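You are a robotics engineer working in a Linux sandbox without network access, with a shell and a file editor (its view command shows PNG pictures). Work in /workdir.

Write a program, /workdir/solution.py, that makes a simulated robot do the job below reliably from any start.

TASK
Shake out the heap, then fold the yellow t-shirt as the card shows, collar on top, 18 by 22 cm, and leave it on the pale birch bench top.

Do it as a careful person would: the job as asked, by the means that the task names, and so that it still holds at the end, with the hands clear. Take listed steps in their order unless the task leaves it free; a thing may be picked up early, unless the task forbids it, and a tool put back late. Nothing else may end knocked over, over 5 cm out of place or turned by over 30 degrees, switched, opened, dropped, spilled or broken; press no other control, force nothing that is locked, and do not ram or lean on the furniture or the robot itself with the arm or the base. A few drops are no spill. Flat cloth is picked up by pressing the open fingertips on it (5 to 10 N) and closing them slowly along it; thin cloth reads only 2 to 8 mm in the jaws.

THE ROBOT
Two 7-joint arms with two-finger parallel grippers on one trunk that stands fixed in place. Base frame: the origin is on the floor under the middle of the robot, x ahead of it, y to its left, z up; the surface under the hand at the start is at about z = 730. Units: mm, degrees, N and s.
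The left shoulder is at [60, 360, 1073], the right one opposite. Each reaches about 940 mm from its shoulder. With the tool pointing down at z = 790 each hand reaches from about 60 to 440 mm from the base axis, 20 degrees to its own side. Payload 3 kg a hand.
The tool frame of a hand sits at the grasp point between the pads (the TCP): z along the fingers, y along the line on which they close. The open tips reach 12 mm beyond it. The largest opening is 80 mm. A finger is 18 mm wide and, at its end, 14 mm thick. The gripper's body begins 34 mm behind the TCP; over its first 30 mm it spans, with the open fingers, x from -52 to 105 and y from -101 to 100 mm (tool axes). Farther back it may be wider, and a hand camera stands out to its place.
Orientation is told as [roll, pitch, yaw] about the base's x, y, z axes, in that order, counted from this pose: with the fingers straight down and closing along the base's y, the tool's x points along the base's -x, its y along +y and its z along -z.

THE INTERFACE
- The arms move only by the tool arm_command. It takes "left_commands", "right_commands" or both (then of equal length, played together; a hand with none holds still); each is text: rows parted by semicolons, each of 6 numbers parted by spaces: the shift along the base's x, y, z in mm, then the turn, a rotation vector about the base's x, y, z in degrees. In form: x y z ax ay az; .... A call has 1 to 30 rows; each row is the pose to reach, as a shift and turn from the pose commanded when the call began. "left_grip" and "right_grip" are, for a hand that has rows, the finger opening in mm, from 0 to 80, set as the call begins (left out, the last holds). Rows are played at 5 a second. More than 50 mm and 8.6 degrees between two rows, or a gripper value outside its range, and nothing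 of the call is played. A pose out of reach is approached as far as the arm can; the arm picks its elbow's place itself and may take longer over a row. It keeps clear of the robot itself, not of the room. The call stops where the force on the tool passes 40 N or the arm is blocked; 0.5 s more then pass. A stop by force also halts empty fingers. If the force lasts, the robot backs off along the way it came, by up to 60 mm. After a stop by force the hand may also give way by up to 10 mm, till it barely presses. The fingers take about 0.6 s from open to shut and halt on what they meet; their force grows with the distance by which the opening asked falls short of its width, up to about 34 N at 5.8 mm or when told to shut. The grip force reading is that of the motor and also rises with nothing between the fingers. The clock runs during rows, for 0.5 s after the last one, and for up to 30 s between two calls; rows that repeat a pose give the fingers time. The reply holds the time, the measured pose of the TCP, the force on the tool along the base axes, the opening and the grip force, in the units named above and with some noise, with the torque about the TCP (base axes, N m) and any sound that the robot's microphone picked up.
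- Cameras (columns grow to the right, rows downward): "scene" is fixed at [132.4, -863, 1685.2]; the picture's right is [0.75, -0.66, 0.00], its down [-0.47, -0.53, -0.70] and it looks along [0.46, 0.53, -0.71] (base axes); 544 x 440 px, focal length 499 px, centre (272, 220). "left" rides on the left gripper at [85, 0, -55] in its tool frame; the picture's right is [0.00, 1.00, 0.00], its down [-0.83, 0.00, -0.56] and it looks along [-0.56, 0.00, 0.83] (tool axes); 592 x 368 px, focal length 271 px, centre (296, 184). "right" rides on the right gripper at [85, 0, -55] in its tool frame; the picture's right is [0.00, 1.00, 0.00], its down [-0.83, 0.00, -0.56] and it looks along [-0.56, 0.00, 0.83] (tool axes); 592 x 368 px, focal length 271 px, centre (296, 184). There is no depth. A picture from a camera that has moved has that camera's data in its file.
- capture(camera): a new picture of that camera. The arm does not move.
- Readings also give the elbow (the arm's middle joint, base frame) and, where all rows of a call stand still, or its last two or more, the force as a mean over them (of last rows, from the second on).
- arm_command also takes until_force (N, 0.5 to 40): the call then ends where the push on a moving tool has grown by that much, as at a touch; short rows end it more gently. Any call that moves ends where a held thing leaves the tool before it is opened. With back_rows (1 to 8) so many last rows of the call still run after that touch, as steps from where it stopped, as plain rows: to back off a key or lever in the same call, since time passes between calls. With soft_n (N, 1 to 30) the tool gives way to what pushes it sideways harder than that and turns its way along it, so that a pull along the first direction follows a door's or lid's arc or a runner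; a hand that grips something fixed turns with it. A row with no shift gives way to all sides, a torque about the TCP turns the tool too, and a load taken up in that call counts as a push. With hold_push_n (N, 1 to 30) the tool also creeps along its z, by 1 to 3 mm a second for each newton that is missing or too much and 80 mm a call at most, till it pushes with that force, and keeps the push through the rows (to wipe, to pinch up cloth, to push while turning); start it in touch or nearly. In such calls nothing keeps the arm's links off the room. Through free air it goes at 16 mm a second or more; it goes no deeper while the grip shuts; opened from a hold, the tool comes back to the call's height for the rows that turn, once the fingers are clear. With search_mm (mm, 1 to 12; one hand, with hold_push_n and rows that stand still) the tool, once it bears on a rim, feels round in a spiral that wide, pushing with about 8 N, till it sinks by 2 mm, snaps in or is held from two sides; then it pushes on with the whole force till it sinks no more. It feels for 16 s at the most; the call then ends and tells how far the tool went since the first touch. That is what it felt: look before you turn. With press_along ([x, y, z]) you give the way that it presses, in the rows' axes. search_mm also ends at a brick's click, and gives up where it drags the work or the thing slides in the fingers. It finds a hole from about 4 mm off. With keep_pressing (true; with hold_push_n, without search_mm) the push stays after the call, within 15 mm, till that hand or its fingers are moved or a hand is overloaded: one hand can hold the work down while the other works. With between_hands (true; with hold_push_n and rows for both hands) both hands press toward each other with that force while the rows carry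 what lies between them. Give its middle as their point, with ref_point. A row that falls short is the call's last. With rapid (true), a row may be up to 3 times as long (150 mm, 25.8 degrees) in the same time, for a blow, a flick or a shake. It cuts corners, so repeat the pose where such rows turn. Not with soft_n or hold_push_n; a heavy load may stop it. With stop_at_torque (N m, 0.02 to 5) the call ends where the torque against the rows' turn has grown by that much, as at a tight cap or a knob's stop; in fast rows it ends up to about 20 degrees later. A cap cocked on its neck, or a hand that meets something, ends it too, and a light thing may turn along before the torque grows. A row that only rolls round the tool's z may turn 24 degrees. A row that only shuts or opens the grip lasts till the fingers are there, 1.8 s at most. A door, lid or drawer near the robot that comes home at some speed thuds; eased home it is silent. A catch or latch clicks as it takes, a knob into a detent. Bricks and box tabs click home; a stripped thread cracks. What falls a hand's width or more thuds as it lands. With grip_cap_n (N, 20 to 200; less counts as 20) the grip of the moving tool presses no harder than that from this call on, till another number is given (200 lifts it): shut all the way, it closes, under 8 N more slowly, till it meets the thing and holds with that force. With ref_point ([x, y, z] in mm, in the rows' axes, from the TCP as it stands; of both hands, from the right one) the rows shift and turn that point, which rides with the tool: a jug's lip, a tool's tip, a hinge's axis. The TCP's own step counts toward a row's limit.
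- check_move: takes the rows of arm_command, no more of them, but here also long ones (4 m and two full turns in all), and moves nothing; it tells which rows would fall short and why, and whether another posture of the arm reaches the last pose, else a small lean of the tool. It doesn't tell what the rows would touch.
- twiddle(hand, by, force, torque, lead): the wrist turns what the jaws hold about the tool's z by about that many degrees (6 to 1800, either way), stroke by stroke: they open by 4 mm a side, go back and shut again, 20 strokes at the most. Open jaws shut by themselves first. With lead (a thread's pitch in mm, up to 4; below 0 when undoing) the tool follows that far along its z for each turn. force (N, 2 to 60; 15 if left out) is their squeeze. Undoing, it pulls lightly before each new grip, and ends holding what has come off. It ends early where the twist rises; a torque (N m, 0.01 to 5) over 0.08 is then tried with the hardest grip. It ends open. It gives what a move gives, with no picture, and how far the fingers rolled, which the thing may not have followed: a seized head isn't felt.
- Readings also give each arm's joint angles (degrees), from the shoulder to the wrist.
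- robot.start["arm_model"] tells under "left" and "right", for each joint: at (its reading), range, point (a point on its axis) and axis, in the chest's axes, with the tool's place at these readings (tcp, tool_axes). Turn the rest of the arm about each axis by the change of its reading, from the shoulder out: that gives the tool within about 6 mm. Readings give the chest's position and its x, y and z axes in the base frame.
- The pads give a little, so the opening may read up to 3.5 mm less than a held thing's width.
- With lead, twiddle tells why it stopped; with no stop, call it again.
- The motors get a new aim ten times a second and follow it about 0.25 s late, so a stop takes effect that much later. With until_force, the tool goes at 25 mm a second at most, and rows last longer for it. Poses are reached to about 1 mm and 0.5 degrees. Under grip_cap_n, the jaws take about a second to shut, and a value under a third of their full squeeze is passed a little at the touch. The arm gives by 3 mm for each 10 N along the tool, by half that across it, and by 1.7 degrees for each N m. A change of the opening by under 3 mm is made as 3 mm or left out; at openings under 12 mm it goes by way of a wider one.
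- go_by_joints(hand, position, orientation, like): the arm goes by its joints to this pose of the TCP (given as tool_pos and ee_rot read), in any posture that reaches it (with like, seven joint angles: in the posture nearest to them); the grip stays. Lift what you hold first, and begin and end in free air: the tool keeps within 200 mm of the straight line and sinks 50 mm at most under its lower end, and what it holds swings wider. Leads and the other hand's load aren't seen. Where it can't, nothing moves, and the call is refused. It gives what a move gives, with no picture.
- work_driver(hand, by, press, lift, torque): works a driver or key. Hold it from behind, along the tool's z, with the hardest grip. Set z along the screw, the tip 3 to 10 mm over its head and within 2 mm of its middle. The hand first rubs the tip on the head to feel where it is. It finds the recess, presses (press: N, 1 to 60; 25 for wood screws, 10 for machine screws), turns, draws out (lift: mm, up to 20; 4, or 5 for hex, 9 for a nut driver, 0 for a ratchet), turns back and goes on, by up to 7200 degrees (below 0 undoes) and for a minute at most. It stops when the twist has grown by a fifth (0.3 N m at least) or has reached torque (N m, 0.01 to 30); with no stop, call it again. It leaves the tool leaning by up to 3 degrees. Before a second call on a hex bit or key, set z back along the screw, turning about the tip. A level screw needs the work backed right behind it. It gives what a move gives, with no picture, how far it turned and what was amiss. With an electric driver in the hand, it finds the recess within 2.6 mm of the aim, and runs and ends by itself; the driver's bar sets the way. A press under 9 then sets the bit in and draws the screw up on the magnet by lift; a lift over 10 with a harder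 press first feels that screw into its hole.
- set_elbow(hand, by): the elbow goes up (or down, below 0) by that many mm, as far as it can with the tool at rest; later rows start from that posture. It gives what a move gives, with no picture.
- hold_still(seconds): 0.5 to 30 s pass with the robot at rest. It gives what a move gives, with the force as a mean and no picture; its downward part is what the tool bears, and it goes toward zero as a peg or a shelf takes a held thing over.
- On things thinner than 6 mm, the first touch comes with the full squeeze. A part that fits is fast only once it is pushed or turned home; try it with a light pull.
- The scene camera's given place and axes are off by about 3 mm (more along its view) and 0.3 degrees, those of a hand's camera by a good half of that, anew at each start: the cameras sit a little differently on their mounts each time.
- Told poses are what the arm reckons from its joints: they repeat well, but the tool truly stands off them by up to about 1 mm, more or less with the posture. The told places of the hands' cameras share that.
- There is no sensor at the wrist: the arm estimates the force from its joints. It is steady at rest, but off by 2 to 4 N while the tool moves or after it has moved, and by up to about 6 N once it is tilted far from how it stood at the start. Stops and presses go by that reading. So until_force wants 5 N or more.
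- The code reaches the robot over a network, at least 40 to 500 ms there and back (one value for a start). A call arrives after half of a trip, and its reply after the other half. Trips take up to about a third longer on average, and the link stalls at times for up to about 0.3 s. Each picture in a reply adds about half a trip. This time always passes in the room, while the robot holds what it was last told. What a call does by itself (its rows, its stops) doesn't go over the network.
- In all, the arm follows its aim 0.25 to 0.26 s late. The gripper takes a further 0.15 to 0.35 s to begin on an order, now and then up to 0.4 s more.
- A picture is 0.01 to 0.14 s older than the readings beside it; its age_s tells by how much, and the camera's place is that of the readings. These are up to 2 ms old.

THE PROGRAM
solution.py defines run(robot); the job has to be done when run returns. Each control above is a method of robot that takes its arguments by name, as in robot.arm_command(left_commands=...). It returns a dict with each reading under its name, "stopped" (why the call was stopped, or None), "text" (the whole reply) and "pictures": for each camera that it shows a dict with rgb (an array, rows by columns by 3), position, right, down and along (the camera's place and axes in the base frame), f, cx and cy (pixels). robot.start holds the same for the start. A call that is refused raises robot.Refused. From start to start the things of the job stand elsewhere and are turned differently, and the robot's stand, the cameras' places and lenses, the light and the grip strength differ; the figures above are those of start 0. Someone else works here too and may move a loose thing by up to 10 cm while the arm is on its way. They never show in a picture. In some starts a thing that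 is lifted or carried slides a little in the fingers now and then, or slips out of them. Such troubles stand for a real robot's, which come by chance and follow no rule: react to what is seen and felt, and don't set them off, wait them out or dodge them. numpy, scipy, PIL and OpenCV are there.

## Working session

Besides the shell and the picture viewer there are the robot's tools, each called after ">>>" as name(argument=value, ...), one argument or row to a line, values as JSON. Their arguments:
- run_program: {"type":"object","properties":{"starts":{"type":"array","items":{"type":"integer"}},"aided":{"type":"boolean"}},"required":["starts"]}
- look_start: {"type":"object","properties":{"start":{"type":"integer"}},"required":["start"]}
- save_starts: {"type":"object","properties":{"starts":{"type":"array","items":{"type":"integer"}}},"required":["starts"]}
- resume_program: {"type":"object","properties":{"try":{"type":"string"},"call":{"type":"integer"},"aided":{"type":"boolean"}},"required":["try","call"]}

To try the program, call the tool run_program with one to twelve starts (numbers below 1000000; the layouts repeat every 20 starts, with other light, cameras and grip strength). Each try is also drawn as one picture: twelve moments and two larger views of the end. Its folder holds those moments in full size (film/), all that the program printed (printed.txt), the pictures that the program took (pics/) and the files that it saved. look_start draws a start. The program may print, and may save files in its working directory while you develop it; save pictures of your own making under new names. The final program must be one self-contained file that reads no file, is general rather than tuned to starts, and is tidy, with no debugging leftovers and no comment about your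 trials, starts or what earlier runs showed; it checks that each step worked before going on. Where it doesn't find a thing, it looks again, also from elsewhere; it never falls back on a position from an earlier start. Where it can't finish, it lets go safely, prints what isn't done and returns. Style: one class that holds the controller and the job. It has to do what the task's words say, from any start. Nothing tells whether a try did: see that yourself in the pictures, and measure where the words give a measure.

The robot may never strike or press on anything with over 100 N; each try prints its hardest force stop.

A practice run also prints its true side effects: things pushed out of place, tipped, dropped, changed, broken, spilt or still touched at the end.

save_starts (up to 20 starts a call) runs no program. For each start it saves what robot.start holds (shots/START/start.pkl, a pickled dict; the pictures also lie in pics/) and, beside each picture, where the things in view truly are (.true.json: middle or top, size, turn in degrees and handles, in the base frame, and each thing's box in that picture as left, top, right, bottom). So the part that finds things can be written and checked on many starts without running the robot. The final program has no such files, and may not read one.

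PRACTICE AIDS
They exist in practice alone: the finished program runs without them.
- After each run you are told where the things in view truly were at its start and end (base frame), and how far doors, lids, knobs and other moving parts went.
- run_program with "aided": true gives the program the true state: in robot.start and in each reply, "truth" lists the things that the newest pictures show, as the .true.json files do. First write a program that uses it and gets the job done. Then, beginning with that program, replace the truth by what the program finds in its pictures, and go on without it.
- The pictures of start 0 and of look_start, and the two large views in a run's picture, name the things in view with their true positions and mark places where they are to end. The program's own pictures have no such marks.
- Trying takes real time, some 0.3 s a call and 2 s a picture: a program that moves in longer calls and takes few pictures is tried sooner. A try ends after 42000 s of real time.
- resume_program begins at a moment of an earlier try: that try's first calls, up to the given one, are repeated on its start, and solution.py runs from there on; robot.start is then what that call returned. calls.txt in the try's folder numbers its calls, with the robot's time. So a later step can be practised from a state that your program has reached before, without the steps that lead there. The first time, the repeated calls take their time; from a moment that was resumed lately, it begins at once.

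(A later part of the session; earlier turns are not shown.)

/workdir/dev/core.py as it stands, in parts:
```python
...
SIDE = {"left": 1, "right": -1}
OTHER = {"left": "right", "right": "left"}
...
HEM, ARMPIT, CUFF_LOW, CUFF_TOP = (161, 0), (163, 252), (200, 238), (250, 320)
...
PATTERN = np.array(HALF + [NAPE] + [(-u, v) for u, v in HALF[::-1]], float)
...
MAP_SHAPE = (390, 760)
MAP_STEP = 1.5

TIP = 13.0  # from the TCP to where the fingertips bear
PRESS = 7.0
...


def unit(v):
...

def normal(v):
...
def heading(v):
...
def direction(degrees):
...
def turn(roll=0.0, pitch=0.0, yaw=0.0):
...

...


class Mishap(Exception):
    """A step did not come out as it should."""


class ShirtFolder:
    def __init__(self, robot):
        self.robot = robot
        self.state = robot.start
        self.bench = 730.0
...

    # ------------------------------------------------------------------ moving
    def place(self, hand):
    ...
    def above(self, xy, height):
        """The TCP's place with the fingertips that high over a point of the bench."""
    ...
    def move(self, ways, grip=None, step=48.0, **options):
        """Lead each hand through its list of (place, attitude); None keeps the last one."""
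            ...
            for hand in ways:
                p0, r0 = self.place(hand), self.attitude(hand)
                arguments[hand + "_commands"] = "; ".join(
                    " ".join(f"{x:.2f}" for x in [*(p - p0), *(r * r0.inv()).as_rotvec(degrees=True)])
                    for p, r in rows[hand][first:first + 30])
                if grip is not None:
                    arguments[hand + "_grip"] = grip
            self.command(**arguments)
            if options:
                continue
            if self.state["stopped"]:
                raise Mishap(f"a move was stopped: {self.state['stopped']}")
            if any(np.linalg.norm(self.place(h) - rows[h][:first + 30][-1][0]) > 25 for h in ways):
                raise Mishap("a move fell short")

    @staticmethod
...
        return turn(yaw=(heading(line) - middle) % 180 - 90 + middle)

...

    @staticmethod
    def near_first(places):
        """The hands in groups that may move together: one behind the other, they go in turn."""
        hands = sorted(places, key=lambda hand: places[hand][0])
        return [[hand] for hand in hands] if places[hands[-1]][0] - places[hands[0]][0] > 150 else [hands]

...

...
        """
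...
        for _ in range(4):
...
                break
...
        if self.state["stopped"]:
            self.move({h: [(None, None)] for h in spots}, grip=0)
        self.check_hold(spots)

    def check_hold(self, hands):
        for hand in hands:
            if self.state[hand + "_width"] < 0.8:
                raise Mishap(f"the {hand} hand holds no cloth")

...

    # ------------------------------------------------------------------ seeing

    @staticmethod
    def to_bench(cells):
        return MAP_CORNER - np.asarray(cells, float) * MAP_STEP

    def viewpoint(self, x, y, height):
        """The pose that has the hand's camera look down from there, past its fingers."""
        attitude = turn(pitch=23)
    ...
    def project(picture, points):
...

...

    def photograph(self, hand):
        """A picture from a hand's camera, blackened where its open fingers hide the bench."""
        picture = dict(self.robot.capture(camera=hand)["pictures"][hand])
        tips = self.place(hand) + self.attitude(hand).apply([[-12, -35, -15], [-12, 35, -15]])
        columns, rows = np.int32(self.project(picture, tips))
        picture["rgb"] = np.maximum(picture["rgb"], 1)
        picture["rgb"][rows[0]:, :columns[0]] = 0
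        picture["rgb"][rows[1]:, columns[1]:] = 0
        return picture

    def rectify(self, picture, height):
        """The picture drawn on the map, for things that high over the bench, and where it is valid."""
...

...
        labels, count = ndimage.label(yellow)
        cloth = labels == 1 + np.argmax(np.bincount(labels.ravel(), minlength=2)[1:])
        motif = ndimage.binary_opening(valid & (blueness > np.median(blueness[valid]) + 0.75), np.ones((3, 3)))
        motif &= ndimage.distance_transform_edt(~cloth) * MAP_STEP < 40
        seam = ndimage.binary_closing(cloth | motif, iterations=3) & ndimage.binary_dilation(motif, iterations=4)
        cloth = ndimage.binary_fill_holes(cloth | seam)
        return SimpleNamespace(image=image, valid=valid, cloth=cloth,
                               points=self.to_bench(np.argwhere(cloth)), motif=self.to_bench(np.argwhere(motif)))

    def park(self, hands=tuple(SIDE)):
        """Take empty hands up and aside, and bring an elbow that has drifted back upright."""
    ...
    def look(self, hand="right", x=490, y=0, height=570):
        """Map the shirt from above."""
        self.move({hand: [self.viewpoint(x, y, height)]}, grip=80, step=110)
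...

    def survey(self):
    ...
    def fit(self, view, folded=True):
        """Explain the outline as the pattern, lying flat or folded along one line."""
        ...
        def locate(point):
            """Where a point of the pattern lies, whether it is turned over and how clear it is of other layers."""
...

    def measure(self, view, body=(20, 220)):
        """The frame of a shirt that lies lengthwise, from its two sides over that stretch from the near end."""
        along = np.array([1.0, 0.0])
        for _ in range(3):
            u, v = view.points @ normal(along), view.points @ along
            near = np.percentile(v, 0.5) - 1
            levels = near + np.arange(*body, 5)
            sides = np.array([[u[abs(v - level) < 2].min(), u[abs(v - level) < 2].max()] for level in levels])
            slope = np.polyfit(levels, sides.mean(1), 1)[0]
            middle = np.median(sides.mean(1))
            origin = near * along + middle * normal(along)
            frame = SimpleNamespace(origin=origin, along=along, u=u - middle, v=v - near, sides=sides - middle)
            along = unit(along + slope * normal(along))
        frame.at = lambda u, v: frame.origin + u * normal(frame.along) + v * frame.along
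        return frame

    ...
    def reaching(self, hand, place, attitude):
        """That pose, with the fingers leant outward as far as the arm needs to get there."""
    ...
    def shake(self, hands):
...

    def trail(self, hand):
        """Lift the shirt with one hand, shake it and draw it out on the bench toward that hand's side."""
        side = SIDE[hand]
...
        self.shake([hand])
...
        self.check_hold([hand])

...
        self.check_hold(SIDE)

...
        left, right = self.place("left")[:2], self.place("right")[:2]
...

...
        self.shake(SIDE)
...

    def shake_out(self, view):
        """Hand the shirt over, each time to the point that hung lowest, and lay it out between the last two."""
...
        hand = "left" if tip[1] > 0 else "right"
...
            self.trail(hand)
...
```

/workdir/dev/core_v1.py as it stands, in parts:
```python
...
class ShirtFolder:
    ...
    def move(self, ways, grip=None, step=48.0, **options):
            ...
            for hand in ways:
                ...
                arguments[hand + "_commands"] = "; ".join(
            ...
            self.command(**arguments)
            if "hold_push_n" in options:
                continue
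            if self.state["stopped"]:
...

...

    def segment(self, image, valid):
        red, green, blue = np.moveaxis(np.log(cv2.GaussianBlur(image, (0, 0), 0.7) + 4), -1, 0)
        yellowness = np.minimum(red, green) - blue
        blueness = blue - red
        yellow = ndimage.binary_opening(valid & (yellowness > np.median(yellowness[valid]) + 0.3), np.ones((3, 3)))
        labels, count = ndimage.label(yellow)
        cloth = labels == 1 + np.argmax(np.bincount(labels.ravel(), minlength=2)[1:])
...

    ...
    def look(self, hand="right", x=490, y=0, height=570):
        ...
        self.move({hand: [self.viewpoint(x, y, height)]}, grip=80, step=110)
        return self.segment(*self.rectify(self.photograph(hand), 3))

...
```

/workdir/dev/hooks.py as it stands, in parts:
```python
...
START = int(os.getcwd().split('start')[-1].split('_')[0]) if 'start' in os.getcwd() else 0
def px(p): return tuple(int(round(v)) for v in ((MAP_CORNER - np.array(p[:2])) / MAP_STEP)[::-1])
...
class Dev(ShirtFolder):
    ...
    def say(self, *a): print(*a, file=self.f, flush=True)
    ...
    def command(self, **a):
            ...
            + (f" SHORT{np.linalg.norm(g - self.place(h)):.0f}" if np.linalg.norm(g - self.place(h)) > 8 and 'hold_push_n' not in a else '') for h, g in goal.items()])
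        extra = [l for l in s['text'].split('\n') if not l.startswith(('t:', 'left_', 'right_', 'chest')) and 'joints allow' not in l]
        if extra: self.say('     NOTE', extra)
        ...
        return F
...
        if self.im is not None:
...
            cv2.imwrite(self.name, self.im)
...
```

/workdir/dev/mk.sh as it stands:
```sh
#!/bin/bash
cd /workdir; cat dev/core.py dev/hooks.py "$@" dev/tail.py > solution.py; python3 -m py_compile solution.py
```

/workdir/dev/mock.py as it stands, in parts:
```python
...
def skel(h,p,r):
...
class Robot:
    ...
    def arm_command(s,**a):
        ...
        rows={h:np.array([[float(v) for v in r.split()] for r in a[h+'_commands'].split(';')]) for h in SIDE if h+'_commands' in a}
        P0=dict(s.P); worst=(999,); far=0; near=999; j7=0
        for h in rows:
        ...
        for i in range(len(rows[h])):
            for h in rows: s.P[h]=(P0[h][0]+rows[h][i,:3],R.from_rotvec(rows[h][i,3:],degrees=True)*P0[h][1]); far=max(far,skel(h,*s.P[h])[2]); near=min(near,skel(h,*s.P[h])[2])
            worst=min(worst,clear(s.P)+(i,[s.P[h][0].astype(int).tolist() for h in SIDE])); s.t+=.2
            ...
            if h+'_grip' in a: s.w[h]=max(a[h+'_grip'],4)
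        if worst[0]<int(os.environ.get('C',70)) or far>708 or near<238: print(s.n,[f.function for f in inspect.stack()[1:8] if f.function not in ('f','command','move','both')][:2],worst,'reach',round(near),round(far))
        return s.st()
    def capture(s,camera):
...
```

View /workdir/tmp/a.png

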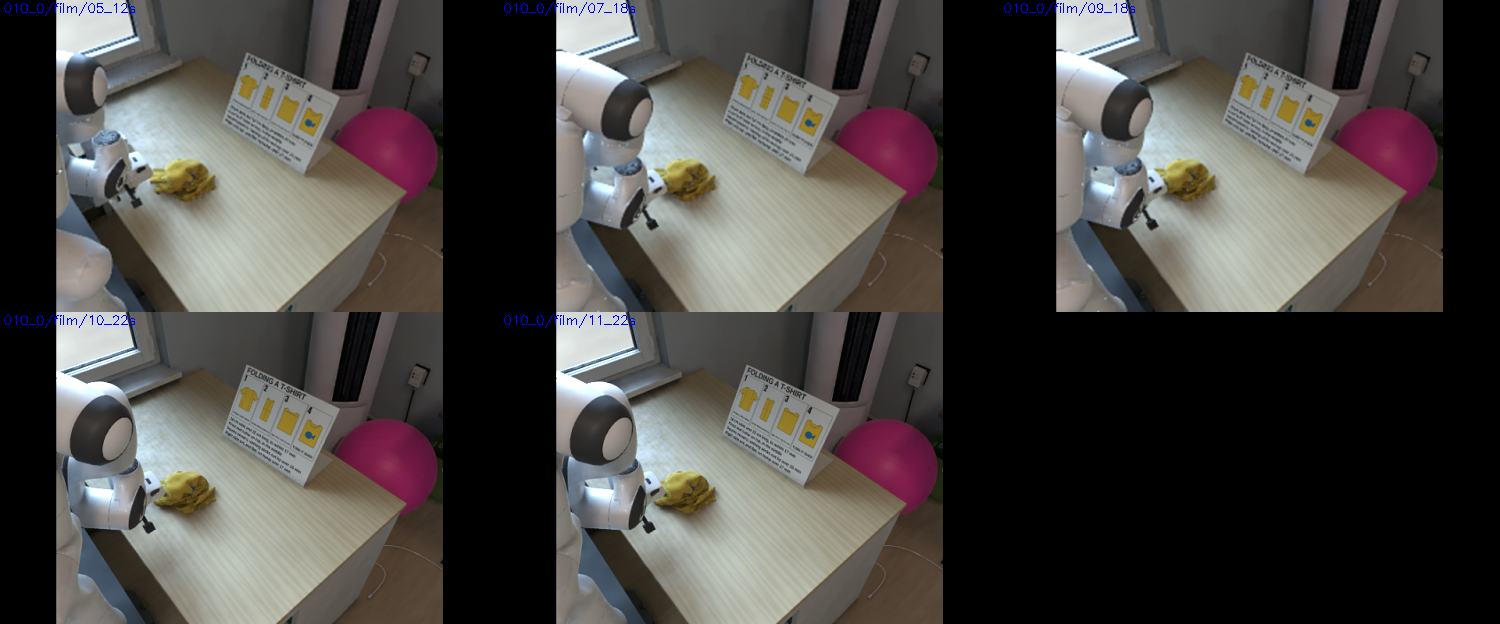

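```bash
cd /workdir; cp dev/core.py dev/core_v1.py
python3 - <<'E'
s=open('dev/core.py').read()
a=s.index('    def closing_along'); b=s.index('    @staticmethod\n    def near_first')
s=s[:a]+'''    @staticmethod
    def closing_along(hand, line, facing=0.0):
        """Fingers down and closing along this line, with the camera rather on the hand's own side."""
        middle = facing - 40 * SIDE[hand]
        return turn(yaw=(heading(line) - middle) % 180 - 90 + middle)

    def overhead(self, hand, xy, height):
        """A place over that point, but no nearer to the shoulder than the arm can fold."""
        shoulder = np.array([60, 360 * SIDE[hand]])
        return self.above(shoulder + unit(xy - shoulder) * max(np.linalg.norm(xy - shoulder), 345), height)

'''+s[b:]
a=s.index('    def pinch('); b=s.index('    def check_hold')
s=s[:a]+'''    def pinch(self, edges, bite=22, opening=30, facing=0.0, thick=0):
        """Take the cloth at each hand's (point of an edge, outward direction).

        The inner fingertip is pressed on the cloth, a bite from the edge, and draws it against the outer one.
        """
        spots = {h: edge - (bite - opening / 2) * outward for h, (edge, outward) in edges.items()}
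        attitudes = {h: self.closing_along(h, outward, facing) for h, (_, outward) in edges.items()}
        for group in self.near_first(spots):
            self.move({h: [(self.overhead(h, spots[h], 140), attitudes[h]), (self.above(spots[h], 50), None)]
                       for h in group}, grip=opening, step=100)
        for hand, (edge, outward) in edges.items():
            if not self.sees_cloth(hand, edge - (bite + 7) * outward):
                raise Mishap(f"there is no cloth under the {hand} hand")
        self.move({h: [(self.above(p, height + thick), attitudes[h]) for height in (14, 4)] for h, p in spots.items()})
        for _ in range(4):
            self.move({h: [(None, None)] * 4 for h in spots}, hold_push_n=PRESS)
            if all(self.state[h + "_wrist_force"][2] > 0.55 * PRESS for h in spots):
                break
        self.move({h: [(None, None)] for h in spots}, grip=0, hold_push_n=PRESS)
        if self.state["stopped"]:
            self.move({h: [(None, None)] for h in spots}, grip=0)
        self.check_hold(spots)

'''+s[b:]
a=s.index('    def let_go('); b=s.index('    # ------------------------------------------------------------------ seeing')
s=s[:a]+'''    def let_go(self, strokes, opening=30):
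        """Open the fingers and leave with each hand's stroke, which brushes the edge that it held flat."""
        ends = {h: self.place(h) + [*stroke, 0] for h, stroke in strokes.items()}
        self.move({h: [(None, None)] * 4 + [((self.place(h) + end) / 2, None), (end, None), (end + [0, 0, 35], None),
                                            (self.overhead(h, end[:2], 100), None)]
                   for h, end in ends.items()}, grip=opening)

'''+s[b:]
s=s.replace('''TIP = 13.0  # from the TCP to where the fingertips bear
''','''TIP = 13.0  # from the TCP to where the fingertips bear
PRESS = 7.0
WIDTH, LENGTH = 180.0, 220.0
HEM_PLACE = 285.0  # where the hem is laid, ahead of the robot
''')
s=s.replace('''        self.bench = 730.0
''','''        self.bench = 730.0
        self.yellow_from = dict.fromkeys(SIDE, 0.45)
''')
s=s.replace('''    def photograph(self, hand):''','''    def sees_cloth(self, hand, xy):
        picture = self.robot.capture(camera=hand)["pictures"][hand]
        column, row = self.project(picture, np.append(xy, self.bench + 3))
        patch = cv2.getRectSubPix(np.float32(picture["rgb"]), (9, 9), (float(column), float(row)))
        return np.median(yellowness(patch)) > self.yellow_from[hand]

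    def photograph(self, hand):''')
s=s.replace('''class Mishap(''','''def yellowness(image):
    red, green, blue = np.moveaxis(np.log(image + 4), -1, 0)
    return np.minimum(red, green) - blue


class Mishap(''')
s=s.replace('''    def segment(self, image, valid):
        red, green, blue = np.moveaxis(np.log(cv2.GaussianBlur(image, (0, 0), 0.7) + 4), -1, 0)
        yellowness = np.minimum(red, green) - blue
        blueness = blue - red
        yellow = ndimage.binary_opening(valid & (yellowness > np.median(yellowness[valid]) + 0.3), np.ones((3, 3)))
''','''    def segment(self, image, valid, hand):
        smooth = cv2.GaussianBlur(image, (0, 0), 0.7)
        blueness = np.log((smooth[..., 2] + 4) / (smooth[..., 0] + 4))
        self.yellow_from[hand] = np.percentile(yellowness(smooth)[valid], 40) + 0.3
        yellow = ndimage.binary_opening(valid & (yellowness(smooth) > self.yellow_from[hand]), np.ones((3, 3)))
''')
s=s.replace("return self.segment(*self.rectify(self.photograph(hand), 3))","return self.segment(*self.rectify(self.photograph(hand), 3), hand)")
a=s.index('    @staticmethod\n    def tip_near'); b=s.index('    def measure(')
s=s[:a]+'''    @staticmethod
    def tip_near(view, guess, outward, radius=60):
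        """The point of the cloth near the guess that stands out farthest that way."""
        distance = np.linalg.norm(view.points - guess, axis=1)
        near = view.points[distance < distance.min() + radius]
        return near[np.argmax(near @ outward)]

    @staticmethod
    def pointing(view, tip):
        """A tip of the cloth with the way that it points."""
        return tip, unit(tip - view.points[np.linalg.norm(view.points - tip, axis=1) < 45].mean(0) + 1e-3)

    @staticmethod
    def edge_from(view, point, outward):
        """Where the cloth ends on the way outward through that point, with that way."""
        offsets = view.points - point
        passed = offsets[abs(offsets @ normal(outward)) < 3] @ outward
        if not len(passed):
            raise Mishap("an edge of the shirt is not where it should be")
        return point + passed.max() * outward, outward

'''+s[b:]
a=s.index('    def trail(')
s=s[:a]+'''    def trail(self, hand):
        """Lift the shirt with one hand, shake it and draw it out on the bench toward that hand's side."""
        side = SIDE[hand]
        grasp = turn(yaw=-60 * side)
        self.move({hand: [self.reaching(hand, self.above((490, 0), 610), grasp)],
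                   OTHER[hand]: [(self.above((440, -385 * side), 230), turn(yaw=30 * side))]}, step=80)
        self.shake([hand])
        self.move({hand: [self.reaching(hand, self.above((480, y * side), height), turn(yaw=-yaw * side))
                          for y, height, yaw in ((-120, 540, 60), (120, 280, 30), (370, 50, 0))]})
        self.check_hold([hand])

    def carry(self, stations, splay, stretch=0.0, step=48.0):
        """Carry what both hands hold through (middle, height, facing) stations."""
        half = (np.linalg.norm((self.place("left") - self.place("right"))[:2]) + stretch) / 2
        self.move({h: [self.reaching(h, self.above(middle + s * half * direction(facing + 90), height),
                                     turn(yaw=facing - splay * s)) for middle, height, facing in stations]
                   for h, s in SIDE.items()}, step=step)
        self.check_hold(SIDE)

    def hang(self, over, height, splay, facing=0.0, stretch=0.0):
        """Lift what both hands hold to hang over that point."""
        left, right = self.place("left")[:2], self.place("right")[:2]
        middle, first = (left + right) / 2, heading(-normal(left - right))
        self.carry([(middle + (over - middle) * k, height * k, first + (facing - first) * min(1.4 * k, 1))
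                    for k in np.linspace(0.1, 1, 7)], splay, stretch, step=100)

    def lay_down(self, drop, start, end, splay=0.0, stretch=0.0):
        """Hang the shirt, which drops that far, between the hands, shake it and draw it toward the robot."""
        self.hang(np.array([start, 0]), drop + 110, splay, stretch=stretch)
        self.shake(SIDE)
        self.carry([((start + (end - start) * k, 0), 12 + drop * (1 - k), 0) for k in np.linspace(0, 1, 15)]
                   + [((end, 0), 5, 0)], splay)
        self.let_go({h: 24 * direction((90 + splay) * s) for h, s in SIDE.items()})

    def shake_out(self, view):
        """Hand the shirt over, each time to the point that hung lowest, and lay it out between the last two."""
        tip = view.points[np.argmin(np.linalg.norm((view.points - (700, 0)) * [1, 0.3], axis=1))]
        hand = "left" if tip[1] > 0 else "right"
        self.pinch({hand: self.pointing(view, tip)}, bite=44, opening=50)
        for again in (True, False):
            self.trail(hand)
            holder, hand = hand, OTHER[hand]
            view = self.look(hand, 480, 30 * SIDE[hand], 540)
            tip = view.points[np.argmax(np.linalg.norm(view.points - self.place(holder)[:2], axis=1))]
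            self.pinch({hand: self.pointing(view, tip)}, bite=self.TIP_BITE, opening=self.TIP_BITE + 12)
            if again:
                self.let_go({holder: (0, 0)}, 80)
        self.lay_down(340, 690, 350, stretch=-20)

    def take_hem(self, view, middle, up, turn_over):
        """Take the hem by both corners."""
        edges = []
        for s in (1, -1):
            corner = self.tip_near(view, middle + s * HEM[0] * normal(up), s * normal(up) - up)
            edges.append(self.edge_from(view, corner - s * 15 * normal(up), -up))
        self.pinch(dict(zip(SIDE, edges[::-1] if turn_over else edges)), self.BITE, self.BITE + 8,
                   facing=heading(-up if turn_over else up))

    def change_hands(self):
        """Set the hem down pointing at the robot, and take each corner with the other hand."""
        self.hang(np.array([490, 90]), 340, 90, facing=90)
        self.carry([((490, y), height, 90) for y, height in ((110, 190), (-90, 12), (-90, 5))], 90)
        self.let_go(dict.fromkeys(SIDE, (0, -20)))
        self.take_hem(self.survey(), np.array([490, -105]), direction(90), turn_over=True)

    def sleeve_tip(self, view, frame, side):
        return self.tip_near(view, frame.at(side * CUFF_TOP[0], CUFF_TOP[1]), side * normal(frame.along))

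    def tug_sleeves(self, view, frame):
        """Draw both sleeves out until the shirt is taut between them."""
        self.pinch({h: self.pointing(view, self.sleeve_tip(view, frame, s)) for h, s in SIDE.items()}, 26, 34)
        self.move({h: [(self.place(h) + [0, 0, 30], None)] for h in SIDE})
        out = {h: s * normal(frame.along) for h, s in SIDE.items()}
        self.move({h: [(self.above(frame.at(s * (CUFF_TOP[0] - 18), CUFF_TOP[1] - 4), 30), self.closing_along(h, out[h]))]
                   for h, s in SIDE.items()}, step=10, until_force=6)
        self.move({h: [(self.above(self.place(h)[:2] - 5 * out[h], 5), None)] for h in SIDE})
        self.let_go({h: 24 * out[h] for h in SIDE})

    def spread(self):
        """Work the shirt until it lies open and face down, with the collar away from the robot."""
        for _ in range(self.ROUNDS):
            view = self.survey()
            lie = self.fit(view)
            hems, cuffs = ([lie.locate(np.array(point) * [s, 1]) for s in (1, -1)] for point in (HEM, CUFF_TOP))
            face_up = len(view.motif) * MAP_STEP ** 2 > 1500
            try:
                if lie.misfit > 0.25:
                    self.shake_out(view)
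                elif min(hem.clear for hem in hems) > 40 and hems[0].turned == hems[1].turned:
                    middle = (hems[0].place + hems[1].place) / 2
                    up = unit(normal(hems[1].place - hems[0].place))
                    up *= np.sign(up @ (view.points.mean(0) - middle))
                    if lie.flat_misfit < 0.25 and not face_up and abs(heading(up)) < 15 and middle[0] < 330:
                        return view
                    self.take_hem(view, middle, up, turn_over=up[0] < 0)
                    if face_up and up[0] > 0:
                        self.change_hands()
                    self.lay_down(425, 745, HEM_PLACE, splay=90, stretch=self.STRETCH)
                else:
                    middle = view.points.mean(0)
                    tips = sorted((self.tip_near(view, cuff.place, cuff.place - middle) for cuff in cuffs),
                                  key=lambda tip: -tip[1])
                    self.pinch({h: self.pointing(view, tip) for h, tip in zip(SIDE, tips)}, 30, 38)
                    self.lay_down(330, 690, 345, stretch=-30)
            except Mishap as mishap:
                self.recover(mishap)
        raise Mishap("the shirt would not lie open")

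    def recover(self, mishap):
        """Set down whatever is still held."""
        print(f"Trying again: {mishap}")
        holding = [h for h in SIDE if 0.8 < self.state[h + "_width"] < 20]
        if len(holding) == 1 and self.place(holding[0])[2] > self.bench + 40:
            self.park([OTHER[holding[0]]])
            self.trail(holding[0])
        self.move({h: [(None, None)] * 3 for h in SIDE}, grip=60)
        self.move({h: [(self.place(h) + [0, 0, 40], None)] for h in SIDE})

    # ------------------------------------------------------------------ folding

    def swing(self, goals, low):
        """Carry each hand in an arch to its goal, to end that high over the bench."""
        ways = {}
        for hand, goal in goals.items():
            start = self.place(hand)[:2]
            rise = self.RISE * np.linalg.norm(goal - start) / 2
            ways[hand] = [(self.above(start + (goal - start) * (1 - np.cos(np.pi * k)) / 2,
                                      2 + rise * np.sin(np.pi * k) + (low - 2) * k), None)
                          for k in np.linspace(0, 1, 17)[1:]]
        self.move(ways)
        self.check_hold(goals)

    def fold_side(self, view, frame, side, line):
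        """Fold one side with its sleeve over the back, along the line that far from the middle."""
        out = side * normal(frame.along)
        sleeve_hand = "left" if side > 0 else "right"
        corner = self.tip_near(view, frame.at(side * HEM[0], 0), out - frame.along)
        edges = {OTHER[sleeve_hand]: self.edge_from(view, corner + 15 * frame.along, out),
                 sleeve_hand: self.edge_from(view, self.sleeve_tip(view, frame, side) - 5 * frame.along, out)}
        bite = self.BITE
        self.pinch(edges, bite, bite + 8)
        self.swing({h: edge - (2 * ((edge - frame.origin) @ out - line) - bite - 8) * out
                    for h, (edge, _) in edges.items()}, 10)
        self.let_go(dict.fromkeys(SIDE, -30 * out))

    def take_near_end(self, view, frame, bite, opening):
        self.pinch({h: self.edge_from(view, frame.at(s * 68, 40), -frame.along) for h, s in SIDE.items()},
                   bite, opening, thick=4)

    def fold_hem(self, view, frame):
        """Fold the hem up to the collar."""
        bite = self.BITE + 2
        self.take_near_end(view, frame, bite, bite + 10)
        self.swing({h: frame.at(s * 68, frame.v.max() - 12 - bite - 8) for h, s in SIDE.items()}, 14)
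        self.let_go(dict.fromkeys(SIDE, 28 * frame.along))

    def turn_over(self, view, frame):
        """Lift the folded shirt by its crease and lay it down on its other face."""
        self.take_near_end(view, frame, self.BITE + 6, self.BITE + 18)
        self.carry([((x, 0), height, 0) for x, height in ((500, 60), (500, 220), (380, 235), (380, 235), (380, 205))], 90, step=30)
        self.carry([((x, 0), height, 0) for x, height in ((430, 180), (600, 25), (615, 10))], 90, step=25)
        self.let_go(dict.fromkeys(SIDE, (30, 0)), 36)
'''
s=s.replace('''            if "hold_push_n" in options:
                continue''','''            if options:
                continue''')
open('dev/core.py','w').write(s)

h=open('dev/hooks.py').read()
a=h.index('    def pinch(')
h=h[:a]+'''    def pinch(self, edges, bite=22, opening=30, **k):
        if self.im is not None:
            for p, d in edges.values():
                cv2.line(self.im, px(p - d * bite), px(p + d * (opening - bite)), (0, 130, 0), 1)
            cv2.imwrite(self.name, self.im)
        return super().pinch(edges, bite, opening, **k)
    def recover(self, m):
        self.say('  MISHAP', self.n, m); super().recover(m)
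'''
open('dev/hooks.py','w').write(h)
E
cat > dev/r2.py <<'E'

def folds(b, view):
    fr = b.measure(view, (40, 215))
    b.say('  FLAT', np.round(np.median(fr.sides, 0)), round(fr.v.max()), round(fr.u.min()), round(fr.u.max()), np.round(fr.origin), round(heading(fr.along), 1))
    b.fold_side(view, fr, 1, 90)
    view = b.survey()
    b.fold_side(view, fr, -1, 90)
    view = b.survey()
    fr = b.measure(view, (20, 380))
    b.say('  STRIP', np.round(np.median(fr.sides, 0)), round(fr.v.max()))
    b.fold_hem(view, fr)
    view = b.survey()
    fr = b.measure(view, (20, 180))
    b.say('  PACK', np.round(np.median(fr.sides, 0)), round(fr.v.max()))
    b.turn_over(view, fr)
    view = b.survey()
    fr = b.measure(view, (40, 190))
    b.say('  PACK', np.round(np.median(fr.sides, 0)), round(fr.v.max()))

def run(robot):
    b = Dev(robot)
    b.ROUNDS = 6
    b.BITE = (16, 22, 28)[START % 3]
    b.TIP_BITE = (22, 28)[START % 2]
    b.STRETCH = (4, 12)[START // 3 % 2]
    b.RISE = (0.6, 0.8)[START // 6 % 2]
    view = b.spread()
    b.tug_sleeves(view, b.measure(view, (40, 215)))
    view = b.survey(); b.fit(view)
    folds(b, view)
E
cat > dev/fake.py <<'E'

import glob
SEQ = iter(os.environ['SEQ'].split())
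def fake_look(self, hand="right", x=490, y=0, height=570):
    self.move({hand: [self.viewpoint(x, y, height)]}, grip=80, step=110)
    name = next(SEQ)
    if name[0] == '@':
        im = np.full(MAP_SHAPE + (3,), 150, 'u1'); k = name[1:]
        P = PATTERN.copy()
        if k in 'HSP': P[:, 0] = np.minimum(P[:, 0], 90)
        if k in 'SP': P[:, 0] = np.maximum(P[:, 0], -90)
        if k == 'P': P[:, 1] = np.maximum(P[:, 1], 215)
        cv2.fillPoly(im, [np.int32([px((272 + v, u)) for u, v in P])], (40, 170, 190))
    else: im = cv2.imread('/workdir/runs/' + name.replace('_', '_start').replace('/', '/raw') + '.png')
    return self.segment(np.float32(im[..., ::-1]), im[..., 0] > 0, hand)
Dev.look = fake_look
Dev.sees_cloth = lambda *a: True
E
python3 - <<'E'
s=open('/workdir/dev/mock.py').read()
s=s.replace("worst=(999,); far=0","worst=(999,); far=0; near=999; j7=0").replace("far=max(far,skel(h,*s.P[h])[2])","far=max(far,skel(h,*s.P[h])[2]); near=min(near,skel(h,*s.P[h])[2])").replace("or far>708:","or far>708 or near<238:").replace("'reach',round(far))","'reach',round(near),round(far))")
open('/workdir/dev/mock.py','w').write(s)
E
ls runs/008_start8/raw0* | tr '\n' ' '; dev/mk.sh dev/fake.py dev/r2.py; python3 - <<'E'
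import cv2,numpy as np,os
os.makedirs('/workdir/runs/x_start0',exist_ok=True)
im=cv2.imread('/workdir/runs/008_start8/raw077.png'); cv2.circle(im,(360,170),28,(200,90,30),-1); cv2.imwrite('/workdir/runs/x_start0/raw1.png',im)
E
SEQ="008_8/003 008_8/013 008_8/023 008_8/034 008_8/048 x_0/1 008_8/064 008_8/077 @F @H @S @P @P" python3 dev/mock.py 0; grep -v '^\[' tmp/mock_start0/log.txt
```

```text
runs/008_start8/raw003.png runs/008_start8/raw013.png runs/008_start8/raw023.png runs/008_start8/raw034.png runs/008_start8/raw048.png runs/008_start8/raw064.png runs/008_start8/raw077.png runs/008_start8/raw096.png 28 ['let_go', 'lay_down'] (240, 'hand', 'hand', 0, [[350, 224, 748], [350, -224, 748]]) reach 238 416
32 ['pinch', 'pinch'] (419, 'hand', 'flange', 2, [[470, 330, 1143], [374, -219, 883]]) reach 209 352
50 ['carry', 'lay_down'] (40, 'fore', 'fore', 17, [[285, 146, 748], [285, -146, 748]]) reach 249 692
51 ['let_go', 'lay_down'] (34, 'fore', 'fore', 5, [[261, 146, 748], [261, -146, 748]]) reach 222 416
55 ['pinch', 'pinch'] (130, 'wrist', 'wrist', 3, [[300, 112, 883], [305, -117, 883]]) reach 231 359
59 ['carry', 'hang'] (60, 'flange', 'fore', 6, [[350, 90, 1083], [629, 90, 1083]]) reach 210 674
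60 ['carry', 'change_hands'] (60, 'flange', 'fore', 7, [[350, -23, 814], [629, -23, 814]]) reach 303 666
61 ['let_go', 'change_hands'] (47, 'flange', 'fore', 8, [[350, -110, 843], [629, -110, 843]]) reach 463 555
62 ['park', 'survey'] (55, 'flange', 'fore', 0, [[350, -110, 843], [609, -137, 880]]) reach 421 505
74 ['let_go', 'lay_down'] (-23, 'fore', 'fore', 4, [[273, 141, 748], [273, -141, 748]]) reach 225 403
95 ['let_go', 'fold_side'] (60, 'fore', 'flange', 8, [[587, -75, 843], [287, 13, 843]]) reach 350 607
106 ['let_go', 'fold_side'] (58, 'flange', 'fore', 8, [[287, -13, 843], [583, 73, 843]]) reach 350 602
111 ['pinch', 'pinch'] (36, 'wrist', 'wrist', 4, [[276, 68, 883], [276, -68, 883]]) reach 271 369
112 ['pinch', 'pinch'] (36, 'wrist', 'wrist', 0, [[276, 68, 761], [276, -68, 761]]) reach 295 298
113 ['pinch', 'pinch'] (36, 'wrist', 'wrist', 0, [[276, 68, 751], [276, -68, 751]]) reach 298 298
114 ['pinch', 'pinch'] (36, 'wrist', 'wrist', 0, [[276, 68, 751], [276, -68, 751]]) reach 298 298
115 ['swing', 'fold_hem'] (36, 'wrist', 'wrist', 0, [[279, 68, 768], [279, -68, 768]]) reach 294 599
116 ['let_go', 'fold_hem'] (36, 'wrist', 'wrist', 0, [[670, 68, 757], [670, -68, 757]]) reach 599 624
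120 ['pinch', 'pinch'] (36, 'wrist', 'wrist', 3, [[491, 68, 883], [491, -68, 883]]) reach 391 439
121 ['pinch', 'pinch'] (36, 'wrist', 'wrist', 0, [[491, 68, 761], [491, -68, 761]]) reach 446 448
122 ['pinch', 'pinch'] (36, 'wrist', 'wrist', 0, [[491, 68, 751], [491, -68, 751]]) reach 448 448
123 ['pinch', 'pinch'] (36, 'wrist', 'wrist', 0, [[491, 68, 751], [491, -68, 751]]) reach 448 448
124 ['carry', 'turn_over'] (36, 'wrist', 'wrist', 0, [[495, 68, 777], [495, -68, 777]]) reach 355 451
125 ['carry', 'turn_over'] (36, 'wrist', 'wrist', 0, [[396, 68, 939], [396, -68, 939]]) reach 365 551
126 ['let_go', 'turn_over'] (36, 'wrist', 'wrist', 0, [[615, 68, 753], [615, -68, 753]]) reach 551 577
t 253.59999999999727
     NOTE ['']
     NOTE ['']
     NOTE ['']
  FIT 3 1.0 1.0 motif 0
     NOTE ['']
     NOTE ['']
     NOTE ['']
     NOTE ['']
     NOTE ['']
     NOTE ['']
     NOTE ['']
     NOTE ['']
     NOTE ['']
     NOTE ['']
     NOTE ['']
     NOTE ['']
     NOTE ['']
     NOTE ['']
     NOTE ['']
     NOTE ['']
     NOTE ['']
     NOTE ['']
     NOTE ['']
     NOTE ['']
     NOTE ['']
     NOTE ['']
     NOTE ['']
     NOTE ['']
     NOTE ['']
     NOTE ['']
     NOTE ['']
     NOTE ['']
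  FIT 31 0.081 0.422 motif 1513
     NOTE ['']
     NOTE ['']
     NOTE ['']
     NOTE ['']
     NOTE ['']
     NOTE ['']
     NOTE ['']
     NOTE ['']
     NOTE ['']
     NOTE ['']
     NOTE ['']
     NOTE ['']
  FIT 43 0.075 0.489 motif 0
     NOTE ['']
     NOTE ['']
     NOTE ['']
     NOTE ['']
     NOTE ['']
     NOTE ['']
     NOTE ['']
     NOTE ['']
     NOTE ['']
     NOTE ['']
     NOTE ['']
  FIT 54 0.148 0.213 motif 2424
     NOTE ['']
     NOTE ['']
     NOTE ['']
     NOTE ['']
     NOTE ['']
     NOTE ['']
     NOTE ['']
     NOTE ['']
     NOTE ['']
     NOTE ['']
     NOTE ['']
     NOTE ['']
     NOTE ['']
     NOTE ['']
     NOTE ['']
     NOTE ['']
     NOTE ['']
     NOTE ['']
     NOTE ['']
     NOTE ['']
     NOTE ['']
     NOTE ['']
     NOTE ['']
  FIT 77 0.146 0.205 motif 0
     NOTE ['']
     NOTE ['']
     NOTE ['']
     NOTE ['']
     NOTE ['']
     NOTE ['']
     NOTE ['']
     NOTE ['']
     NOTE ['']
     NOTE ['']
     NOTE ['']
  FIT 88 0.012 0.013 motif 0
  FLAT [-162.  162.] 436 -249 249 [273.   0.] -0.0
     NOTE ['']
     NOTE ['']
     NOTE ['']
     NOTE ['']
     NOTE ['']
     NOTE ['']
     NOTE ['']
     NOTE ['']
     NOTE ['']
     NOTE ['']
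     NOTE ['']
     NOTE ['']
     NOTE ['']
     NOTE ['']
     NOTE ['']
     NOTE ['']
     NOTE ['']
     NOTE ['']
     NOTE ['']
     NOTE ['']
     NOTE ['']
     NOTE ['']
  STRIP [-90.  90.] 436
     NOTE ['']
     NOTE ['']
     NOTE ['']
     NOTE ['']
     NOTE ['']
     NOTE ['']
     NOTE ['']
     NOTE ['']
     NOTE ['']
  PACK [-90.  90.] 223
     NOTE ['']
     NOTE ['']
     NOTE ['']
     NOTE ['']
     NOTE ['']
     NOTE ['']
     NOTE ['']
     NOTE ['']
     NOTE ['']
     NOTE ['']
  PACK [-90.  90.] 223
```

```bash
cd /workdir; python3 - <<'E'
s=open('dev/core.py').read()
a=s.index('        self.hang(np.array([490, 90])'); b=s.index('    def sleeve_tip')
s=s[:a]+'''        self.carry([((430, 30), 120, 0), ((490, 60), 260, 30), ((490, 80), 320, 60), ((490, 90), 320, 90),
                    ((490, 110), 170, 90), ((490, -50), 12, 90), ((490, -50), 5, 90)], 90)
        self.let_go(dict.fromkeys(SIDE, (0, -20)))
        self.take_hem(self.survey(), np.array([490, -65]), direction(90), turn_over=True)

'''+s[b:]
s=s.replace("self.lay_down(340, 690, 350, stretch=-20)","self.lay_down(320, 730, 385, stretch=-20)").replace("self.lay_down(330, 690, 345, stretch=-30)","self.lay_down(325, 720, 360, stretch=-30)")
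open('dev/core.py','w').write(s)
h=open('dev/hooks.py').read()
h=h.replace("if not l.startswith(('t:'","if l and not l.startswith(('t:'")
open('dev/hooks.py','w').write(h)
E
dev/mk.sh dev/fake.py dev/r2.py; SEQ="008_8/003 008_8/013 008_8/023 008_8/034 008_8/048 x_0/1 008_8/064 008_8/077 @F @H @S @P @P" python3 dev/mock.py 0 | head -12; python3 dev/mont.py 4 400 crop=130,0,600,390 tmp/mock_start0/o0*.png; dev/mk.sh dev/r2.py
```

```text
32 ['pinch', 'pinch'] (419, 'hand', 'flange', 2, [[470, 330, 1143], [374, -219, 883]]) reach 209 352
50 ['carry', 'lay_down'] (40, 'fore', 'fore', 17, [[285, 146, 748], [285, -146, 748]]) reach 249 692
51 ['let_go', 'lay_down'] (34, 'fore', 'fore', 5, [[261, 146, 748], [261, -146, 748]]) reach 222 416
55 ['pinch', 'pinch'] (130, 'wrist', 'wrist', 3, [[300, 112, 883], [305, -117, 883]]) reach 231 359
59 ['carry', 'change_hands'] (60, 'flange', 'fore', 17, [[350, 90, 1063], [629, 90, 1063]]) reach 257 668
60 ['let_go', 'change_hands'] (52, 'flange', 'fore', 8, [[350, -70, 843], [629, -70, 843]]) reach 431 573
61 ['park', 'survey'] (62, 'flange', 'fore', 0, [[350, -70, 843], [609, -102, 880]]) reach 421 519
73 ['let_go', 'lay_down'] (-23, 'fore', 'fore', 4, [[273, 141, 748], [273, -141, 748]]) reach 225 403
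94 ['let_go', 'fold_side'] (60, 'fore', 'flange', 8, [[587, -75, 843], [287, 13, 843]]) reach 350 607
105 ['let_go', 'fold_side'] (58, 'flange', 'fore', 8, [[287, -13, 843], [583, 73, 843]]) reach 350 602
110 ['pinch', 'pinch'] (36, 'wrist', 'wrist', 4, [[276, 68, 883], [276, -68, 883]]) reach 271 369
111 ['pinch', 'pinch'] (36, 'wrist', 'wrist', 0, [[276, 68, 761], [276, -68, 761]]) reach 295 298
```

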